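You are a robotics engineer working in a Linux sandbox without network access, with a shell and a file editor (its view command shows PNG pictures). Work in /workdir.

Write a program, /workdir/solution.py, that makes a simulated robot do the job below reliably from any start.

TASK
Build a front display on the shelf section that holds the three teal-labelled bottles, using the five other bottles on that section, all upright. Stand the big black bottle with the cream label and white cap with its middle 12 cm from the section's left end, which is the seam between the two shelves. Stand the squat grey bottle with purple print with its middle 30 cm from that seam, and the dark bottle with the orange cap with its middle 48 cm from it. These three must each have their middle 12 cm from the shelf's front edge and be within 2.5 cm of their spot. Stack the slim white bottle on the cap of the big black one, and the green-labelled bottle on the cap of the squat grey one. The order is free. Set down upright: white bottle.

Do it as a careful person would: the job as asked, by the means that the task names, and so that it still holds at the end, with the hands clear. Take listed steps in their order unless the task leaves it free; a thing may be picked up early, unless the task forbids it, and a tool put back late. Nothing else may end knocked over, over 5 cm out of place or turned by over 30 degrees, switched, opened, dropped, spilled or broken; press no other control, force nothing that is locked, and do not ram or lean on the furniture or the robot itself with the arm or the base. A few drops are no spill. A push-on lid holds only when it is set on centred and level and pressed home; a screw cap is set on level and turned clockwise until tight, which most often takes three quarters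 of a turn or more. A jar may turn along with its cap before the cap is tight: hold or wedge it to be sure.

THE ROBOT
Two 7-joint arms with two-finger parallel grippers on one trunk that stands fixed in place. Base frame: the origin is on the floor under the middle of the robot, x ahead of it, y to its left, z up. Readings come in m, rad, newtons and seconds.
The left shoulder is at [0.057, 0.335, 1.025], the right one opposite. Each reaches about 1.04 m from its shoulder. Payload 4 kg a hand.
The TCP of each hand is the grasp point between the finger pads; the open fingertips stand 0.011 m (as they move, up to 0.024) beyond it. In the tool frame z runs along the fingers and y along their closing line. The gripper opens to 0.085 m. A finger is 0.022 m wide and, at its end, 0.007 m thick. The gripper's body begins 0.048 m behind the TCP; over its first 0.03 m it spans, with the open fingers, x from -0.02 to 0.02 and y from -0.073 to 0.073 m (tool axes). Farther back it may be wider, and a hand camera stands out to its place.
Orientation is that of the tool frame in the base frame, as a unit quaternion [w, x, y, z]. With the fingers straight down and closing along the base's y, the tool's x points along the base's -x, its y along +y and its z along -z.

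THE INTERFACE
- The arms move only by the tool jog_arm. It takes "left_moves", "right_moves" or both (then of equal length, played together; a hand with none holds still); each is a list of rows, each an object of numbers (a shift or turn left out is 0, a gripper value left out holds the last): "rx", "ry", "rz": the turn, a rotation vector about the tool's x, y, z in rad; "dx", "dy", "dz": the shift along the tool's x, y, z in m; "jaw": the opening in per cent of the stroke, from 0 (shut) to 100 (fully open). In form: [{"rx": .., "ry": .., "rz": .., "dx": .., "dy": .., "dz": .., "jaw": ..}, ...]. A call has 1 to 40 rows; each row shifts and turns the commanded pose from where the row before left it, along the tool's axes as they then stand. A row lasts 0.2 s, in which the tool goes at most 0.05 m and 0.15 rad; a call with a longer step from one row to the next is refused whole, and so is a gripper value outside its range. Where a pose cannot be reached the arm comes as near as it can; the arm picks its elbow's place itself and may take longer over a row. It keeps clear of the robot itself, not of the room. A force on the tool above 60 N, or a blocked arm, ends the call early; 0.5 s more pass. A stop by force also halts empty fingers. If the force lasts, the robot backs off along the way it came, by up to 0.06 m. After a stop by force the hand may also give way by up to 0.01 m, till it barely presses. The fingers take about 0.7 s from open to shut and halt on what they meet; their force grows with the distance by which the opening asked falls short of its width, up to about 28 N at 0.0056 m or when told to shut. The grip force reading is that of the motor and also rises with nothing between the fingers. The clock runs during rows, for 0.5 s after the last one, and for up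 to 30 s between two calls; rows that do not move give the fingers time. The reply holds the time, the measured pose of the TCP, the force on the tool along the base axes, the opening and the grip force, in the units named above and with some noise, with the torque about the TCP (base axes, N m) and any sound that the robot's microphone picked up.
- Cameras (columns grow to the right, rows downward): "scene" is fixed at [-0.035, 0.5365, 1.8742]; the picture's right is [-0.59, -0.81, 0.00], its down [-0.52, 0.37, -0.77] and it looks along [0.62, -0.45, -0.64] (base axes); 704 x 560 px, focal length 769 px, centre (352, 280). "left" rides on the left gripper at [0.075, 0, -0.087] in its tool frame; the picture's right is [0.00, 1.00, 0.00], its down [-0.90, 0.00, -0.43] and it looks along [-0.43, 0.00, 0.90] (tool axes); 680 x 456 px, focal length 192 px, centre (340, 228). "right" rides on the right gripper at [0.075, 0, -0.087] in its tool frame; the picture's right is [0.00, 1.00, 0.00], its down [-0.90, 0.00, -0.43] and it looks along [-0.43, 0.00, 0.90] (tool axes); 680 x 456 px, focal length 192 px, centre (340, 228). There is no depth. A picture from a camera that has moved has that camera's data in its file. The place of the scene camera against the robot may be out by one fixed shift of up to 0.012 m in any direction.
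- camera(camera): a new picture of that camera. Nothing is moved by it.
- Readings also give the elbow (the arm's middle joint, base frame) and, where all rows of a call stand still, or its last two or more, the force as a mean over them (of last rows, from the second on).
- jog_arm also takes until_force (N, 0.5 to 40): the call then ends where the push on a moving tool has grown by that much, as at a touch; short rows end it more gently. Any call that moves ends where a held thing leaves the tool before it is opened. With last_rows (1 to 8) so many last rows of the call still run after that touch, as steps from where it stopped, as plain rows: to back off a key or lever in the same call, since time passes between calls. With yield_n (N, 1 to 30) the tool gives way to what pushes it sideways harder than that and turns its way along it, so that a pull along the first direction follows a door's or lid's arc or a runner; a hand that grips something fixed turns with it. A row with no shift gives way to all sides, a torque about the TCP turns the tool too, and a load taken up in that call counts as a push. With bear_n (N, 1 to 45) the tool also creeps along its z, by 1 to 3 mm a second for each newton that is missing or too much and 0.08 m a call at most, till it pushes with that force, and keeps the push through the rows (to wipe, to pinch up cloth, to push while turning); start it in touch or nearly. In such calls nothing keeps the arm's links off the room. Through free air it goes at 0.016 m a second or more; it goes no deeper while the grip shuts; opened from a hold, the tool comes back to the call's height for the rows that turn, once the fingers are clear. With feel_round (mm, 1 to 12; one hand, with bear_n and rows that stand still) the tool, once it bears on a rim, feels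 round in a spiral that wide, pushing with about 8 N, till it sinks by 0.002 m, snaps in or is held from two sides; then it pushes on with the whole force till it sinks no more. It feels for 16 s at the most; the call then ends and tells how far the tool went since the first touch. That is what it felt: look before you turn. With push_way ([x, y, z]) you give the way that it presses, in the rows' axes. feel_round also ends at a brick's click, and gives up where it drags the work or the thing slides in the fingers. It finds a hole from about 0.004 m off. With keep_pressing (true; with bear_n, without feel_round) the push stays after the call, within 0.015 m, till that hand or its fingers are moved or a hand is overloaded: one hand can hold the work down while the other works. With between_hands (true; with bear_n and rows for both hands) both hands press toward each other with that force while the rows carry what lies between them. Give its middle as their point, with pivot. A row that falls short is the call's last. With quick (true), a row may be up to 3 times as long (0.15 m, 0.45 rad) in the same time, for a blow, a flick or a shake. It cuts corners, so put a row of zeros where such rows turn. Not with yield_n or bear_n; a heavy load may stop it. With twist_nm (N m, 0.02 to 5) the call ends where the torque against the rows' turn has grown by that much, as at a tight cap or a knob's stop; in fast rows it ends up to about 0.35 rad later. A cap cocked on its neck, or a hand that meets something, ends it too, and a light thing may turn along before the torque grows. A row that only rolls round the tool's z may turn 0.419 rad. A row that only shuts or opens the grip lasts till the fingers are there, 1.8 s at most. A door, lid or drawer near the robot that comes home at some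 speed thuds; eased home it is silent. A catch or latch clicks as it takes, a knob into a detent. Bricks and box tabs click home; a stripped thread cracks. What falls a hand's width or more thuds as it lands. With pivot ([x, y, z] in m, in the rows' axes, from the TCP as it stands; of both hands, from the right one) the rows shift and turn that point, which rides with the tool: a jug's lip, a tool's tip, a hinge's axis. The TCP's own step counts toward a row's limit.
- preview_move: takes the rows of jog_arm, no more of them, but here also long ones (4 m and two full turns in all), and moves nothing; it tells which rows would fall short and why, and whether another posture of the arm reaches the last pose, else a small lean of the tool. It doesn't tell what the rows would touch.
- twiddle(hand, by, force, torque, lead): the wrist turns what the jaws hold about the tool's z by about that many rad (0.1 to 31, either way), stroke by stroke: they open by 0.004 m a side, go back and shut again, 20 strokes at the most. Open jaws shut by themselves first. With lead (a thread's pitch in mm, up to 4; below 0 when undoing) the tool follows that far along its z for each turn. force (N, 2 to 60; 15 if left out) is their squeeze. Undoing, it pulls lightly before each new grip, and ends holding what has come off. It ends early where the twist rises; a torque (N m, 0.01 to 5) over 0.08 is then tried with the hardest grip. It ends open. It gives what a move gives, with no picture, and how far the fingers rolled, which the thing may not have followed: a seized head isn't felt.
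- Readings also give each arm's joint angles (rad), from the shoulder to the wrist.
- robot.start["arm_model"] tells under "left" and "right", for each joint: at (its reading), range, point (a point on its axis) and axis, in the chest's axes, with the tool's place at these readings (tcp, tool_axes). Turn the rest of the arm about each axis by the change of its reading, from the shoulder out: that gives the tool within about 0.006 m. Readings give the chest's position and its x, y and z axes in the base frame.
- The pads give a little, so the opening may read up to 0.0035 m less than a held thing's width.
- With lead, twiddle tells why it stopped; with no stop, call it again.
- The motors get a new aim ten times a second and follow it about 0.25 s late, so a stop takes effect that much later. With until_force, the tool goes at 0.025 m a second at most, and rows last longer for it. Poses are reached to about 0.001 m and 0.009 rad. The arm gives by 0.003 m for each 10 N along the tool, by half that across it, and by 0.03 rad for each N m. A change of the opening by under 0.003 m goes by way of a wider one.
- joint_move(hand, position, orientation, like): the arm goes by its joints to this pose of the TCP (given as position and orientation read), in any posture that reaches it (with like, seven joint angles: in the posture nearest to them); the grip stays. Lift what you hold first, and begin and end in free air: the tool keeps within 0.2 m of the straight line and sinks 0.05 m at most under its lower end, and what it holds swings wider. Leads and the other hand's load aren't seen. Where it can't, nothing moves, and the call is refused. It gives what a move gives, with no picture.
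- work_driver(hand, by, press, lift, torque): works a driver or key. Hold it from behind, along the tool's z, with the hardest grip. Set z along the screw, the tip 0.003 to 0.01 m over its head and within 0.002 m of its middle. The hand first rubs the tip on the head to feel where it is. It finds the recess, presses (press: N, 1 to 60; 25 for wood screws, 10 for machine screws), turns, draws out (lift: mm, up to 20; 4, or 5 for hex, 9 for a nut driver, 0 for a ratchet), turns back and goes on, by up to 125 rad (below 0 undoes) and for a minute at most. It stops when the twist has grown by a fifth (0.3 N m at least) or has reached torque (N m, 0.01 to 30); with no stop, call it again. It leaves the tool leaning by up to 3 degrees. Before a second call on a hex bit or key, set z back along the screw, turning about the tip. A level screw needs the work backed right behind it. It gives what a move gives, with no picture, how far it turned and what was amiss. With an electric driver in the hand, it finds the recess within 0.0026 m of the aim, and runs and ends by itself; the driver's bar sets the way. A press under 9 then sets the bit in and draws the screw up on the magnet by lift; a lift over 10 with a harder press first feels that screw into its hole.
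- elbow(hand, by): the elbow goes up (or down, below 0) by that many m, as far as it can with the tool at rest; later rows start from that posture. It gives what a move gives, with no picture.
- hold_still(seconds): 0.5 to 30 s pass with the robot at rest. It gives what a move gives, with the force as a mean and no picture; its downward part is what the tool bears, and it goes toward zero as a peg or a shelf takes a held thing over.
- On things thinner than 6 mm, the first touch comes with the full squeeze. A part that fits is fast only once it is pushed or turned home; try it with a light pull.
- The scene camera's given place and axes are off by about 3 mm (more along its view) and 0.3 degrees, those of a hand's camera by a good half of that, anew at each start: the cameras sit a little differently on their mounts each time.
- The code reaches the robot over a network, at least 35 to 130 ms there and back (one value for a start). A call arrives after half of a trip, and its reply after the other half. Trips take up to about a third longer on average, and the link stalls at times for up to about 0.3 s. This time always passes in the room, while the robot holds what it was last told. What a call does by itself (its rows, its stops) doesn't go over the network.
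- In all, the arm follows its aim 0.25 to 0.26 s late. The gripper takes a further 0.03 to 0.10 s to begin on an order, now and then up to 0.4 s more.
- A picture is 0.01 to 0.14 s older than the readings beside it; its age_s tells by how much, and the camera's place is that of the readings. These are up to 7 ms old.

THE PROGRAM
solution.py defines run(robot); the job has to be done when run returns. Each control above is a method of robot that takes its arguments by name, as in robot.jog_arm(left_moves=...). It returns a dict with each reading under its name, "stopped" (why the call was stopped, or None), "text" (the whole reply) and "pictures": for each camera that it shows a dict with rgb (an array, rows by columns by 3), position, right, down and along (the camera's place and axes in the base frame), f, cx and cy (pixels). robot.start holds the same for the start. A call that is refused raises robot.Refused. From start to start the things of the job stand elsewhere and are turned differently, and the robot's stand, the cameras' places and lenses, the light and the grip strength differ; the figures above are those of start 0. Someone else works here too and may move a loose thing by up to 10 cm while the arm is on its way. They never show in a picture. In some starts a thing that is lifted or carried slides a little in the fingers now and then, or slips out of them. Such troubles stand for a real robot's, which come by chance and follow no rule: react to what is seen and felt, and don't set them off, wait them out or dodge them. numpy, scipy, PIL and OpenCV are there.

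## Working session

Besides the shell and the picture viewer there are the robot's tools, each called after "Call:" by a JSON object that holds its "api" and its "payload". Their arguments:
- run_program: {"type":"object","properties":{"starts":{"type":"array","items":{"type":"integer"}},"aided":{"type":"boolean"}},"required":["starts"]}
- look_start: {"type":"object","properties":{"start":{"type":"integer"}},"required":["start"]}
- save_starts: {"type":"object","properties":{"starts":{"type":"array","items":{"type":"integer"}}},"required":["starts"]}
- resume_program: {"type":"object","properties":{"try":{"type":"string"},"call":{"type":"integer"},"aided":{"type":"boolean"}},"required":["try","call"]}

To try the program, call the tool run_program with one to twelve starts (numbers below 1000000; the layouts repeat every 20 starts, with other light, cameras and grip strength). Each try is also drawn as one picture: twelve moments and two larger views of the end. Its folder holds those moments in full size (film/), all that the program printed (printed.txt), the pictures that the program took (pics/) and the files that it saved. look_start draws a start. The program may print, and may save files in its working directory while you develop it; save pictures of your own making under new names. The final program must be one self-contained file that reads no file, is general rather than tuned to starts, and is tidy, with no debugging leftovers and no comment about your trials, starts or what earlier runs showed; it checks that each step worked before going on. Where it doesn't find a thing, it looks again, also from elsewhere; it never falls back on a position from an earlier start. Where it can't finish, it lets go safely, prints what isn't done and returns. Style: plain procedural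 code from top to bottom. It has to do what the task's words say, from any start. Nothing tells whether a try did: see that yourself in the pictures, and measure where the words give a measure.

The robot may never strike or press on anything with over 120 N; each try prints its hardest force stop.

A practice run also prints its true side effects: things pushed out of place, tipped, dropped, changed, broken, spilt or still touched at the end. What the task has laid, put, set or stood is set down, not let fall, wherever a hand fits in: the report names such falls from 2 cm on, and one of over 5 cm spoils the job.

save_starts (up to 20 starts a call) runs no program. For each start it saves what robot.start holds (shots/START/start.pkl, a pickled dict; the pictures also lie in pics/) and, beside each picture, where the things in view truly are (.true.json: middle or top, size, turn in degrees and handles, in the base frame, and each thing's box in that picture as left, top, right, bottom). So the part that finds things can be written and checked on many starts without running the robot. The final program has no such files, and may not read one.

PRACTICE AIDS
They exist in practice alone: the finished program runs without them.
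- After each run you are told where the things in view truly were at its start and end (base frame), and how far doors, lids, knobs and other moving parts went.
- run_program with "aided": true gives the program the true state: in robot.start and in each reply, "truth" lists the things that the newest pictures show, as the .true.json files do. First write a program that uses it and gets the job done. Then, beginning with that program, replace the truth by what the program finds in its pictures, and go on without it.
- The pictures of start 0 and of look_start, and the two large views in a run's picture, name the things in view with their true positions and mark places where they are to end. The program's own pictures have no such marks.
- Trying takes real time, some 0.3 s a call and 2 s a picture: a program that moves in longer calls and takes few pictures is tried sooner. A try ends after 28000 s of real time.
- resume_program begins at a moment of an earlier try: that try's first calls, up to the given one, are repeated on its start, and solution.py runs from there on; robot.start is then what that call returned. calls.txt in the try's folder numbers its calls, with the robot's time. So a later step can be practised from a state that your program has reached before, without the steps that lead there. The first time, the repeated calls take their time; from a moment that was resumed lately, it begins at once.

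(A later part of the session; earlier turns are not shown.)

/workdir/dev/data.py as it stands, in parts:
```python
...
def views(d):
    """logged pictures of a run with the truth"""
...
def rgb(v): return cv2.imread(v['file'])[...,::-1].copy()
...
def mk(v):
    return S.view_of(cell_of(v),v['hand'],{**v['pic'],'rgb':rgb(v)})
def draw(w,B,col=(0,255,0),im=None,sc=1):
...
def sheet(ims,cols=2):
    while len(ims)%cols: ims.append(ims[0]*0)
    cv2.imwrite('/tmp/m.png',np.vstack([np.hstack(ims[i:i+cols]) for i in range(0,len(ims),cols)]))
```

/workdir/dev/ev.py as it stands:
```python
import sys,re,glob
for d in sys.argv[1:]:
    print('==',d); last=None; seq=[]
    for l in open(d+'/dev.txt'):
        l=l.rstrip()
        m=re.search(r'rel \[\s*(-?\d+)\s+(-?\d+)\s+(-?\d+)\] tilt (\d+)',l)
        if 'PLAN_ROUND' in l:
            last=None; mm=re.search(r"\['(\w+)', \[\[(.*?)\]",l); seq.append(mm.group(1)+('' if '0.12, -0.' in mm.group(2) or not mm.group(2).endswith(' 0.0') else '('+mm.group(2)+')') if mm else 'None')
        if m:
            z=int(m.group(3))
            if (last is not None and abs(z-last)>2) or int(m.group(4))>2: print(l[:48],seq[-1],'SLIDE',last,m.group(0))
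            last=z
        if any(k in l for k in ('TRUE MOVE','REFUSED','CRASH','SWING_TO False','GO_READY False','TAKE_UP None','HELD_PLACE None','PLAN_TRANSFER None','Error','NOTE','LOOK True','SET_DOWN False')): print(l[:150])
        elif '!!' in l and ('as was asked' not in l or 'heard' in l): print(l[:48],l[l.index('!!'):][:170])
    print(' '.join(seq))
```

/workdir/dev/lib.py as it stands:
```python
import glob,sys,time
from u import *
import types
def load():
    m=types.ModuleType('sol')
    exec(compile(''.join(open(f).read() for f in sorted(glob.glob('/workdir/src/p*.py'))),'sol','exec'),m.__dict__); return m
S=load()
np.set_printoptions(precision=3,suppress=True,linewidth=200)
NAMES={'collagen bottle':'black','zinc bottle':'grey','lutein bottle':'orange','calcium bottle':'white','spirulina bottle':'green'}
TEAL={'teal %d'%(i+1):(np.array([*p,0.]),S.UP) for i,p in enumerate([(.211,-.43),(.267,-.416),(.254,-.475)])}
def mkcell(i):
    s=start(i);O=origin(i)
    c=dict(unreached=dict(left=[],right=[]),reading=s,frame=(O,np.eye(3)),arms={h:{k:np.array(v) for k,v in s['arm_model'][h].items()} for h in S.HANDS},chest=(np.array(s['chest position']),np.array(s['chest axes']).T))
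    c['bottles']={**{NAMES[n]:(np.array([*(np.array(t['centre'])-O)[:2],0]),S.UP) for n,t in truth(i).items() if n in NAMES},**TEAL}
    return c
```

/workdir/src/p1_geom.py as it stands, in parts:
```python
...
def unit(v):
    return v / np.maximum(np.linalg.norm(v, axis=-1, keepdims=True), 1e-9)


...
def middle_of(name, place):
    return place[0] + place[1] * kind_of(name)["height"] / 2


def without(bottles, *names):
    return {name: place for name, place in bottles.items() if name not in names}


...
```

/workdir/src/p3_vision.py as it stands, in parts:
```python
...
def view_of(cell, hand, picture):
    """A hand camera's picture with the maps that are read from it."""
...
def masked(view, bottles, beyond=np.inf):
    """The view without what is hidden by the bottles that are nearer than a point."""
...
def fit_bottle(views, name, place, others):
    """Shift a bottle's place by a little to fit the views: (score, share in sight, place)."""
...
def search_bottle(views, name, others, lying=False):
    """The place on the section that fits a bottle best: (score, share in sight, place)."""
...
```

```bash
cd /workdir; python3 dev/ev.py runs/008* | cut -c1-220; tail -28 runs/008_start316/dev.txt | cut -c1-230; tail -22 runs/008_start829/dev.txt | cut -c1-600 | grep -v joint
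```

```text
== runs/008_start114
  79.2    jog_a r [ 0.154 -0.286  0.068] w 50.8  orange(0.17, -0.51, 0.0) SLIDE -50 rel [  2   0 -54] tilt 0
  79.2 NOTE slid 0.004
orange(0.17, -0.51, 0.0) green(0.23, -0.81, 0.0) black white grey green orange None None
== runs/008_start215
 141.6    jog_a r [ 0.227 -0.75   0.062] w 50.9  green(0.23, -0.75, 0.0) SLIDE -45 rel [  4   2 -48] tilt 1
 242.0    jog_a l [ 0.095 -0.197  0.069] w 44.3  white SLIDE -49 rel [  3   2 -53] tilt 2
 242.0 NOTE slid 0.004
 342.7    jog_a r [ 0.228 -0.746  0.064] w 51.8  green SLIDE -45 rel [  7   0 -63] tilt 1
 342.7 NOTE slid 0.018
orange(0.17, -0.51, 0.0) green(0.23, -0.75, 0.0) black white grey green green orange None None
== runs/008_start316
  90.9 REFUSED joint_move it found no way there; nothing moved left [ 0.98  0.52 -0.46  1.53 -0.95 -0.5   0.95]
  90.9 REFUSED joint_move it found no way there; nothing moved left [ 0.98  0.52 -0.46  1.53 -0.95 -0.5   0.95]
  90.9 REFUSED joint_move it found no way there; nothing moved left [ 0.98  0.52 -0.46  1.53 -0.95 -0.5   0.95]
  90.9 SWING_TO False cpu 0.1
  90.9 REFUSED joint_move it found no way there; nothing moved left [ 0.98  0.52 -0.46  1.53 -0.95 -0.5   0.95]
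  90.9 REFUSED joint_move it found no way there; nothing moved left [ 0.98  0.52 -0.46  1.53 -0.95 -0.5   0.95]
  90.9 REFUSED joint_move it found no way there; nothing moved left [ 0.98  0.52 -0.46  1.53 -0.95 -0.5   0.95]
  90.9 SWING_TO False cpu 0.1
  90.9 REFUSED joint_move it found no way there; nothing moved left [ 0.98  0.52 -0.46  1.53 -0.95 -0.5   0.95]
  90.9 REFUSED joint_move it found no way there; nothing moved left [ 0.98  0.52 -0.46  1.53 -0.95 -0.5   0.95]
  90.9 REFUSED joint_move it found no way there; nothing moved left [ 0.98  0.52 -0.46  1.53 -0.95 -0.5   0.95]
  90.9 SWING_TO False cpu 0.1
  90.9 GO_READY False cpu 0.4
orange(0.17, -0.51, 0.0)
== runs/008_start417
orange(0.17, -0.51, 0.0) green(0.11, -0.75, 0.0) black white grey green orange None None
== runs/008_start518
green(0.17, -0.51, 0.0) orange(0.11, -0.75, 0.0) black white grey green orange None None
== runs/008_start619
grey(0.17, -0.33, 0.0) orange black white grey green None None
== runs/008_start722
  83.1    jog_a r [ 0.183 -0.534  0.061] w 53.7  grey(0.17, -0.33, 0.0) SLIDE -42 rel [  7   0 -59] tilt 4
  83.1 NOTE slid 0.020
  83.1 SET_DOWN False cpu 0.9
  86.1    jog_a r [ 0.182 -0.535  0.081] w 53.7  grey(0.17, -0.33, 0.0) SLIDE -59 rel [  7   3 -60] tilt 4
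  89.0    jog_a r [ 0.183 -0.535  0.062] w 53.7  grey(0.17, -0.33, 0.0) SLIDE -60 rel [  7   1 -60] tilt 4
 160.1 NOTE other posture [-2.9   0.85 -1.47  2.09  0.05 -1.46  0.79]
 233.9    jog_a l [ 0.114 -0.117  0.073] w 61.3  black SLIDE -56 rel [  2  -2 -63] tilt 0
 233.9 NOTE slid 0.005
 268.7 REFUSED joint_move it found no way there; nothing moved left [-2.38  1.41 -1.67  2.38  0.82 -0.78  0.36]
 395.9 NOTE other posture [-1.51  1.27 -2.07  2.38 -0.42  0.03  0.77]
grey(0.17, -0.33, 0.0) grey(0.17, -0.33, 0.0) orange black white grey green None None
== runs/008_start829
 171.5 NOTE slid 0.000
 199.6 LOOK True cpu 0.2
 199.6 TAKE_UP None cpu 0.2
 222.0 LOOK True cpu 0.2
 222.0 TAKE_UP None cpu 0.3
 269.3    jog_a l [ 0.12  -0.109  0.164] w 44.5  white SLIDE -43 rel [ -1   0 -46] tilt 1
 278.5 NOTE other posture [-0.01 -0.42 -0.16  2.17 -0.77  0.01  0.66]
orange(0.17, -0.51, 0.0) green(0.11, -0.75, 0.0) black white white white grey green orange None None
  81.0    jog_a l [ 0.165 -0.505  0.064] w 50.8 q [ 0.8  1.1 -0.3  0.8 -1.6 -0.8  1.5] rel [  4  -1 -45] tilt 0 
  81.0    camera left #15
  81.0 CARRY [[0.17, -0.51, 0.0], [0.0, 0.0, 1.0]] cpu 1.2
  84.0    jog_a l [ 0.166 -0.505  0.046] w 50.8 q [ 0.8  1.1 -0.3  0.8 -1.6 -0.8  1.5] rel [  4  -1 -45] tilt 0 !! ['stopped in row 11 (left hand): the force on the tool changed by as much as was asked; the commanded pose now l']
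  84.0 FOLLOW False cpu 0.0
  84.0    camera left #16
  84.0 SET_DOWN True cpu 1.4
  85.5    jog_a l [ 0.166 -0.505  0.046] w 69.2 q [ 0.8  1.1 -0.3  0.8 -1.6 -0.8  1.5]  
  88.1    jog_a l [ 0.103 -0.5    0.075] w 69.2 q [ 0.8  1.  -0.3  1.1 -1.6 -0.9  1.4]  
  88.1    camera left #17
  88.1 TRANSFER None cpu 2.0
  90.9    jog_a l [-0.001 -0.489  0.188] w 69.2 q [ 0.9  0.7 -0.3  1.3 -1.6 -1.   1.4]  
  90.9    camera left #18
  90.9 REFUSED joint_move it found no way there; nothing moved left [ 0.98  0.52 -0.46  1.53 -0.95 -0.5   0.95]
  90.9 REFUSED joint_move it found no way there; nothing moved left [ 0.98  0.52 -0.46  1.53 -0.95 -0.5   0.95]
  90.9 REFUSED joint_move it found no way there; nothing moved left [ 0.98  0.52 -0.46  1.53 -0.95 -0.5   0.95]
  90.9 SWING_TO False cpu 0.1
  90.9 REFUSED joint_move it found no way there; nothing moved left [ 0.98  0.52 -0.46  1.53 -0.95 -0.5   0.95]
  90.9 REFUSED joint_move it found no way there; nothing moved left [ 0.98  0.52 -0.46  1.53 -0.95 -0.5   0.95]
  90.9 REFUSED joint_move it found no way there; nothing moved left [ 0.98  0.52 -0.46  1.53 -0.95 -0.5   0.95]
  90.9 SWING_TO False cpu 0.1
  90.9 REFUSED joint_move it found no way there; nothing moved left [ 0.98  0.52 -0.46  1.53 -0.95 -0.5   0.95]
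  90.9 REFUSED joint_move it found no way there; nothing moved left [ 0.98  0.52 -0.46  1.53 -0.95 -0.5   0.95]
  90.9 REFUSED joint_move it found no way there; nothing moved left [ 0.98  0.52 -0.46  1.53 -0.95 -0.5   0.95]
  90.9 SWING_TO False cpu 0.1
  90.9 GO_READY False cpu 0.4
  90.9 END belief {'teal 1': [[0.214, -0.43, 0.0], [0.0, 0.0, 1.0]], 'black': [[0.256, -0.038, 0.0], [0.0, 0.0, 1.0]], 'green': [[0.233, -0.329, 0.0], [0.0, 0.0, 1.0]], 'teal 2': [[0.258, -0.477, 0.0], [0.0, 0.0, 1.0]], 'teal 3': 
  90.9 END true {'black': [[0.248, -0.039, 0.0], [0.0, 0.0, 1.0]], 'grey': [[0.26, -0.64, -0.0], [0.0, 0.0, 1.0]], 'orange': [[0.17, -0.506, 0.0], [0.0, 0.0, 1.0]], 'white': [[0.248, -0.242, 0.0], [0.0, 0.0, 1.0]], 'green': [[0.23
 460.1    camera left #106
 475.4    camera right #107
 483.7    camera right #108
 487.3 SURVEY None cpu 26.6
 487.3    SEEN grey unseen [[0.12, -0.301, 0.0], [0.0, 0.0, 1.0]]
 487.3    SEEN green unseen [[0.121, -0.3, 0.088], [0.0, 0.0, 1.0]]
 487.3    SEEN green None
 487.3    SEEN grey None
 487.3 PLAN_ROUND None cpu 0.0
 487.3 END belief {'orange': [[0.121, -0.481, 0.0], [0.0, 0.0, 1.0]], 'teal 1': [[0.215, -0.434, 0.0], [0.0, 0.0, 1.0]], 'black': [[0.122, -0.113, 0.0], [0.0, 0.0, 1.0]], 'teal 2': [[0.257, -0.479, 0.0], [0.0, 0.0, 1.0]], 'teal 3': [[0.272, -0.421, 0.0], [0.0, 0.0, 1.0]], 'white': [[0.118, -0.111, 0.116], [0.0, 0.0, 1.0]], 'grey unseen': [[0.12, -0.301, 0.0], [0.0, 0.0, 1.0]], 'green unseen': [[0.121, -0.3, 0.088], [0.0, 0.0, 1.0]]}
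 487.3 END true {'black': [[0.118, -0.116, 0.0], [0.0, 0.0, 1.0]], 'grey': [[0.121, -0.297, -0.0], [0.0, 0.0, 1.0]], 'orange': [[0.121, -0.476, 0.0], [0.0, 0.0, 1.0]], 'white': [[0.119, -0.109, 0.117], [0.0, 0.0, 1.0]], 'green': [[0.12, -0.297, 0.088], [0.0, 0.0, 1.0]]}
```

```bash
cd /workdir/dev && grep -E "SEEN|FRAME|LOOK|NOTE|SURVEY" -B1 ../runs/008_start829/dev.txt | cut -c1-170 | grep -v "^--"; cat > s1.py <<'EOF'
from data import *
V=views(sys.argv[1]); ims=[]
for k in map(int,sys.argv[2:]):
    v=V[k-1]; w=mk(v); im=draw(w,v['true'])
    print(k,{n:tuple(np.round(S.fit_bottle([w],n,p,S.without(v['true'],n))[:2],2).tolist()) for n,p in v['true'].items()})
    ims.append(im)
sheet(ims)
EOF
python3 s1.py ../runs/008_start829 101 102 103 104
```

```text
  19.5 FIND_SHELF True cpu 0.6
  19.5 FRAME [0.611 0.302 0.927] [1.    0.003 0.   ]
  46.3 FIND_SHELF True cpu 1.3
  46.3 FRAME [0.61  0.303 0.927] [1.    0.005 0.   ]
  46.3 SURVEY None cpu 2.6
  46.3    SEEN teal 1 [[0.214, -0.434, 0.0], [0.0, 0.0, 1.0]]
  46.3    SEEN orange [[0.208, -0.135, 0.0], [0.0, 0.0, 1.0]]
  46.3    SEEN green [[0.236, -0.335, 0.0], [0.0, 0.0, 1.0]]
  46.3    SEEN teal 3 [[0.271, -0.421, 0.0], [0.0, 0.0, 1.0]]
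  46.3    SEEN white [[0.252, -0.264, 0.0], [0.0, 0.0, 1.0]]
  46.3    SEEN black [[0.272, -0.038, 0.0], [0.0, 0.0, 1.0]]
  46.3    SEEN teal 2 [[0.256, -0.479, 0.0], [0.0, 0.0, 1.0]]
  46.3    SEEN grey [[0.262, -0.646, 0.0], [0.0, 0.0, 1.0]]
 171.5 CHECK_GRIP False cpu 0.2
 171.5 NOTE slid 0.000
 171.5    SEEN teal 3 [[0.279, -0.442, 0.0], [0.0, 0.0, 1.0]]
 199.6    camera left #46
 199.6 LOOK True cpu 0.2
 199.6    SEEN teal 3 [[0.272, -0.424, 0.0], [0.0, 0.0, 1.0]]
 222.0    camera left #50
 222.0 LOOK True cpu 0.2
 222.0    SEEN teal 1 [[0.215, -0.443, 0.0], [0.0, 0.0, 1.0]]
 275.3    camera left #63
 278.5 NOTE other posture [-0.01 -0.42 -0.16  2.17 -0.77  0.01  0.66]
 487.3    joint r [-0.286 -0.683  0.28 ] w 69.2 q [-0.2 -0.9  0.   2.4  0.   0.5 -0. ]  
 487.3 SURVEY None cpu 26.6
 487.3    SEEN grey unseen [[0.12, -0.301, 0.0], [0.0, 0.0, 1.0]]
 487.3    SEEN green unseen [[0.121, -0.3, 0.088], [0.0, 0.0, 1.0]]
 487.3    SEEN green None
 487.3    SEEN grey None
101 {'black': (0.53, 0.49), 'grey': (0.42, 0.61), 'orange': (0.6, 0.76), 'white': (0.46, 1.0), 'green': (0.59, 1.0), 'teal 1': (0.0, 0.0), 'teal 2': (0.39, 0.44), 'teal 3': (0.0, 0.0)}
102 {'black': (0.53, 0.6), 'grey': (0.4, 0.35), 'orange': (0.66, 1.0), 'white': (0.43, 1.0), 'green': (0.54, 0.98), 'teal 1': (0.6, 1.0), 'teal 2': (0.47, 0.54), 'teal 3': (0.45, 0.56)}
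103 {'black': (0.04, 0.03), 'grey': (0.48, 0.67), 'orange': (0.49, 1.0), 'white': (0.0, 0.0), 'green': (0.54, 0.47), 'teal 1': (0.6, 0.81), 'teal 2': (0.33, 0.41), 'teal 3': (0.63, 1.0)}
104 {'black': (0.51, 0.86), 'grey': (0.32, 0.54), 'orange': (0.61, 1.0), 'white': (0.33, 0.33), 'green': (0.54, 1.0), 'teal 1': (0.52, 0.89), 'teal 2': (0.46, 0.49), 'teal 3': (0.6, 0.74)}
```

View /tmp/m.png

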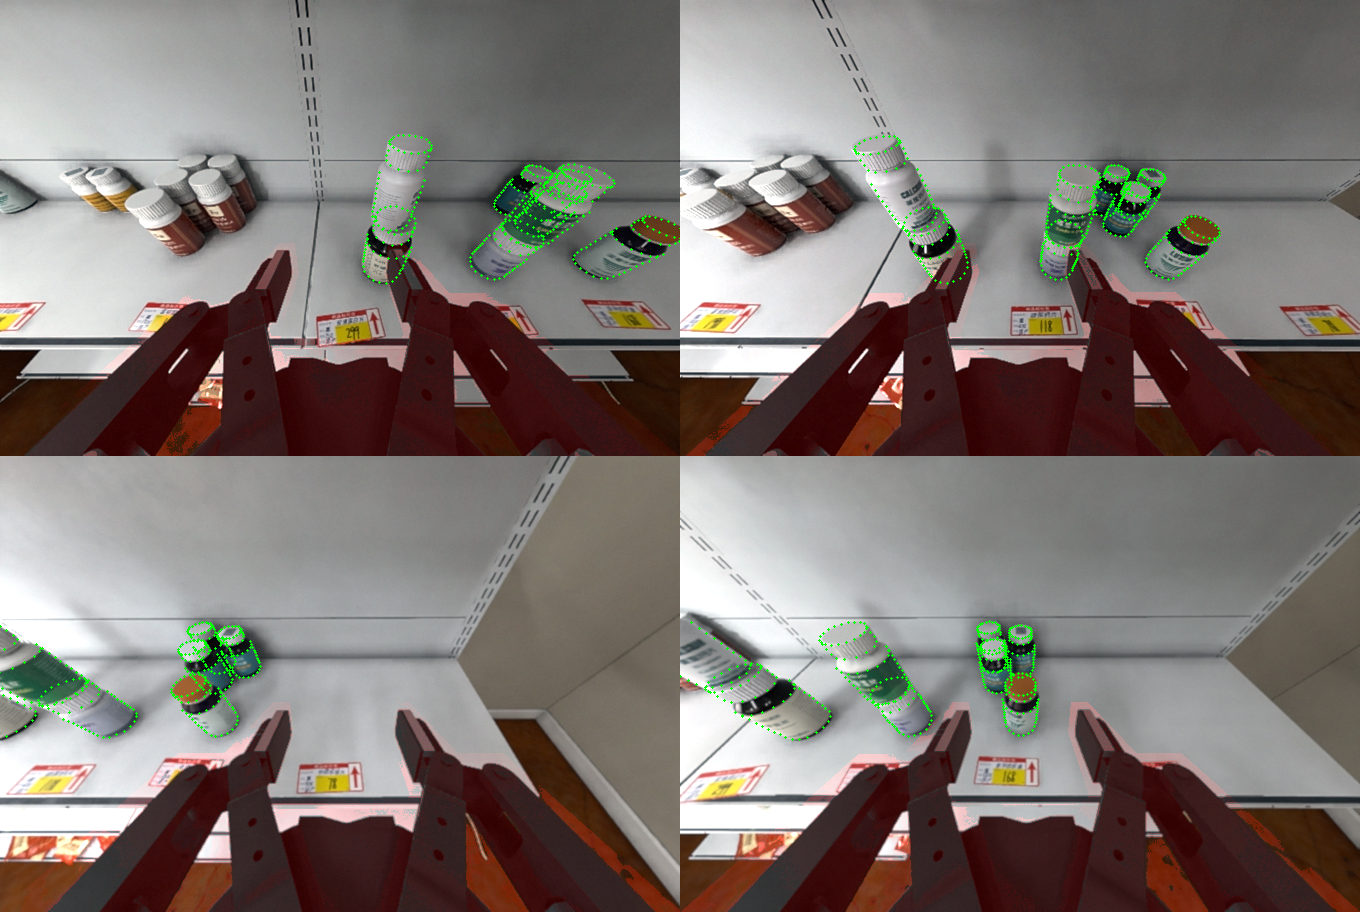

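```bash
cd /workdir/dev && cat > s2.py <<'EOF'
from data import *
V=views(sys.argv[1]); n=sys.argv[2]
for v in V[int(sys.argv[3]):int(sys.argv[4])]:
    if n not in v['belief']: continue
    w=mk(v); p=v['true'][n]; s,f,q=S.fit_bottle([w],n,p,S.without(v['true'],n))
    b=v['frame'][0]+v['frame'][1]@v['belief'][n][0]-v['O']
    print(v['k']+1,v['hand'][0],v['held'],'d %.2f s %.2f f %.2f'%(np.linalg.norm(S.middle_of(n,p)-w['eye']),s,f),(1000*(q[0]-p[0]))[:2].round(1),'belief err',(1000*(b-p[0]))[:2].round(1))
EOF
python3 s2.py ../runs/008_start829 black 30 66; grep TAKE_UP ../runs/008_start829/dev.txt | cut -c1-200
```

```text
31 r None d 0.75 s 0.00 f 0.00 [0. 0.] belief err [7.7 7. ]
32 r None d 0.78 s 0.00 f 0.00 [0. 0.] belief err [7.7 7. ]
33 l None d 0.39 s 0.65 f 1.00 [6. 2.] belief err [7.7 7. ]
34 l None d 0.27 s 0.67 f 1.00 [3.5 1.5] belief err [7.9 6.2]
35 l None d 0.17 s 0.57 f 1.00 [1.5 0.5] belief err [7.9 4.8]
36 l None d 0.11 s 0.45 f 0.85 [ 1.  -0.5] belief err [6.  2.2]
43 l None d 0.17 s 0.55 f 1.00 [1.5 1.5] belief err [ 1.7 -0.2]
44 l None d 0.29 s 0.62 f 1.00 [2.  1.5] belief err [3.9 2.7]
45 l None d 0.32 s 0.61 f 0.87 [1. 4.] belief err [4.  2.3]
46 l None d 0.24 s 0.47 f 0.77 [1. 4.] belief err [3.7 3.1]
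47 l None d 0.32 s 0.57 f 0.87 [1. 4.] belief err [2.8 4.5]
48 l None d 0.32 s 0.60 f 0.87 [1.5 4. ] belief err [2.8 4.9]
49 l None d 0.24 s 0.49 f 0.74 [0.5 4. ] belief err [2.9 5.2]
50 l None d 0.19 s 0.11 f 0.08 [-1.   2.5] belief err [2.5 5.9]
51 l None d 0.32 s 0.58 f 0.87 [1. 4.] belief err [2.5 5.9]
52 l None d 0.32 s 0.61 f 0.87 [1. 4.] belief err [2.7 6. ]
53 l None d 0.24 s 0.48 f 0.73 [1.  4.5] belief err [2.9 6.1]
54 l None d 0.19 s 0.11 f 0.08 [-0.5  3. ] belief err [2.3 6.6]
55 l None d 0.19 s 0.00 f 0.00 [0. 0.] belief err [2.3 6.6]
56 l white d 0.19 s 0.00 f 0.00 [0. 0.] belief err [2.3 6.6]
57 l white d 0.20 s 0.00 f 0.00 [0. 0.] belief err [2.3 6.6]
58 l white d 0.16 s 0.38 f 0.51 [-1.   2.5] belief err [2.3 6.6]
59 l white d 0.16 s 0.39 f 0.76 [0.  4.5] belief err [2.3 6.6]
60 l white d 0.26 s 0.08 f 0.06 [ 4. -2.] belief err [2.3 6.6]
61 l white d 0.22 s 0.08 f 0.10 [ 6. -3.] belief err [2.3 6.6]
62 l None d 0.26 s 0.68 f 0.74 [1.  1.5] belief err [2.3 6.6]
63 l None d 0.34 s 0.64 f 0.73 [2.5 2. ] belief err [2.5 4.7]
64 r None d 0.57 s 0.13 f 0.09 [-3. -6.] belief err [2.7 4. ]
65 r None d 0.54 s 0.00 f 0.00 [0. 0.] belief err [2.7 4. ]
66 r None d 0.53 s 0.00 f 0.00 [0. 0.] belief err [2.7 4. ]
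  71.0 TAKE_UP {'hand': 'right', 'name': 'orange', 'pitch': np.int64(1), 'held': [[-0.043, -0.0, 0.022], [0.905, 0.0, -0.426]], 'cap': [0.052, 0.002, -0.025], 'slid': 0} cpu 0.5
 120.3 TAKE_UP {'hand': 'right', 'name': 'green', 'pitch': np.int64(1), 'held': [[-0.038, -0.0, 0.022], [0.906, -0.0, -0.424]], 'cap': [0.047, 0.002, -0.021], 'slid': 0} cpu 0.4
 163.3 TAKE_UP {'hand': 'left', 'name': 'black', 'pitch': np.int64(1), 'held': [[-0.051, 0.0, 0.025], [0.906, 0.0, -0.423]], 'cap': [0.059, -0.001, -0.029], 'slid': 0} cpu 0.4
 199.6 TAKE_UP None cpu 0.2
 222.0 TAKE_UP None cpu 0.3
 250.3 TAKE_UP {'hand': 'left', 'name': 'white', 'pitch': np.int64(1), 'held': [[-0.042, 0.0, 0.021], [0.905, -0.0, -0.425]], 'cap': [0.048, -0.001, -0.024], 'slid': 0} cpu 0.4
 298.4 TAKE_UP {'hand': 'right', 'name': 'grey', 'pitch': np.int64(1), 'held': [[-0.037, 0.0, 0.021], [0.907, -0.0, -0.422]], 'cap': [0.047, 0.001, -0.02], 'slid': 0} cpu 0.4
 344.8 TAKE_UP {'hand': 'right', 'name': 'green', 'pitch': np.int64(1), 'held': [[-0.039, 0.0, 0.021], [0.906, 0.0, -0.423]], 'cap': [0.046, 0.002, -0.021], 'slid': 0} cpu 0.3
 393.3 TAKE_UP {'hand': 'right', 'name': 'orange', 'pitch': np.int64(1), 'held': [[-0.044, -0.0, 0.021], [0.906, -0.0, -0.423]], 'cap': [0.051, 0.002, -0.026], 'slid': 0} cpu 0.4
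```

```bash
cd /workdir/dev && cat > s3.py <<'EOF'
from data import *
N=0
for d in sys.argv[1:]:
    for v in views(d):
        if not v['belief']: continue
        c=dict(reading=v['read'],frame=v['frame'],bottles=dict(v['belief']))
        w=S.view_of(c,v['hand'],{**v['pic'],'rgb':rgb(v)}); B=c['bottles']
        if v['held']:
            t=v['true'][v['held']]; w=S.masked(w,{v['held']:((t[0]+v['O']-v['frame'][0])@v['frame'][1],t[1])})
        for n,p in B.items():
            sight=S.middle_of(n,p)-w['eye']; dist=np.linalg.norm(sight)
            if dist>S.CLOSE_SIGHT: continue
            s,f,q=S.fit_bottle([w],n,p,S.without(B,n))
            if f<.55: continue
            N+=1
            sh=q[0]-p[0]; ac=np.linalg.norm(sh-(sh@S.unit(sight))*S.unit(sight))
            if s>S.PRESENT and ac<.005+.015*dist: continue
            b,f2,e=S.search_bottle([w],n,S.without(B,n))
            print(d[-12:],v['k']+1,n,'d %.2f s %.2f f %.2f ac %.1f | b %.2f f %.2f'%(dist,s,f,1000*ac,b,f2),(1000*(e[0]-p[0])).round())
print(N)
EOF
python3 s3.py ../runs/007* > /tmp/a.txt & python3 s3.py ../runs/008*; wait; cat /tmp/a.txt
```

```text
008_start619 81 grey d 0.35 s 0.29 f 0.61 ac 2.8 | b 0.29 f 0.61 [-3.  0.  0.]
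008_start722 35 grey d 0.17 s 0.24 f 0.82 ac 1.4 | b 0.24 f 0.81 [0. 0. 0.]
008_start722 57 grey d 0.16 s 0.28 f 0.99 ac 0.0 | b 0.29 f 1.00 [-3. -5.  0.]
008_start722 58 grey d 0.16 s 0.27 f 1.00 ac 2.1 | b 0.27 f 1.00 [-0. -3.  0.]
008_start722 60 grey d 0.17 s 0.22 f 0.68 ac 3.9 | b 0.25 f 1.00 [115. 355.   0.]
008_start829 40 teal 3 d 0.39 s 0.27 f 0.93 ac 3.7 | b 0.40 f 0.83 [ 10. -18.   0.]
008_start829 46 teal 3 d 0.35 s 0.18 f 0.82 ac 11.0 | b 0.55 f 0.80 [-8. 19.  0.]
008_start829 50 teal 1 d 0.23 s 0.29 f 0.96 ac 2.3 | b 0.32 f 0.98 [ 2. -7.  0.]
008_start829 58 teal 3 d 0.27 s 0.29 f 0.55 ac 2.8 | b 0.29 f 0.60 [2. 2. 0.]
008_start829 58 black d 0.17 s 0.29 f 0.56 ac 2.5 | b 0.29 f 0.56 [-3. -0.  0.]
008_start829 59 black d 0.17 s 0.24 f 0.76 ac 3.3 | b 0.24 f 0.77 [-0.  4.  0.]
008_start829 70 teal 1 d 0.23 s 0.25 f 0.58 ac 5.9 | b 0.42 f 0.59 [-1. 11.  0.]
008_start829 108 grey d 0.33 s 0.29 f 0.55 ac 0.9 | b 0.29 f 0.55 [0. 1. 0.]
1863
/007_start12 93 grey d 0.35 s 0.29 f 0.58 ac 0.9 | b 0.28 f 0.58 [ 0. -1.  0.]
/007_start12 99 grey d 0.35 s 0.27 f 0.55 ac 2.9 | b 0.31 f 0.67 [-19. -18.   0.]
1084
```

```bash
cd /workdir/dev && python3 s1.py ../runs/008_start722 35 57 58 60
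```

```text
35 {'black': (0.5, 1.0), 'grey': (0.22, 0.81), 'orange': (0.45, 0.82), 'white': (0.58, 0.86), 'green': (0.52, 0.71), 'teal 1': (0.54, 0.88), 'teal 2': (0.55, 0.61), 'teal 3': (0.32, 0.44)}
57 {'black': (0.0, 0.0), 'grey': (0.29, 1.0), 'orange': (0.61, 0.87), 'white': (0.41, 0.94), 'green': (0.46, 0.76), 'teal 1': (0.49, 0.73), 'teal 2': (0.55, 0.79), 'teal 3': (0.25, 0.42)}
58 {'black': (0.0, 0.0), 'grey': (0.26, 1.0), 'orange': (0.6, 0.88), 'white': (0.48, 0.75), 'green': (0.47, 0.79), 'teal 1': (0.48, 0.71), 'teal 2': (0.52, 0.81), 'teal 3': (0.27, 0.4)}
60 {'black': (0.26, 0.22), 'grey': (0.19, 0.65), 'orange': (0.07, 0.04), 'white': (0.56, 0.73), 'green': (0.39, 0.91), 'teal 1': (0.17, 0.33), 'teal 2': (0.39, 0.48), 'teal 3': (0.0, 0.0)}
```

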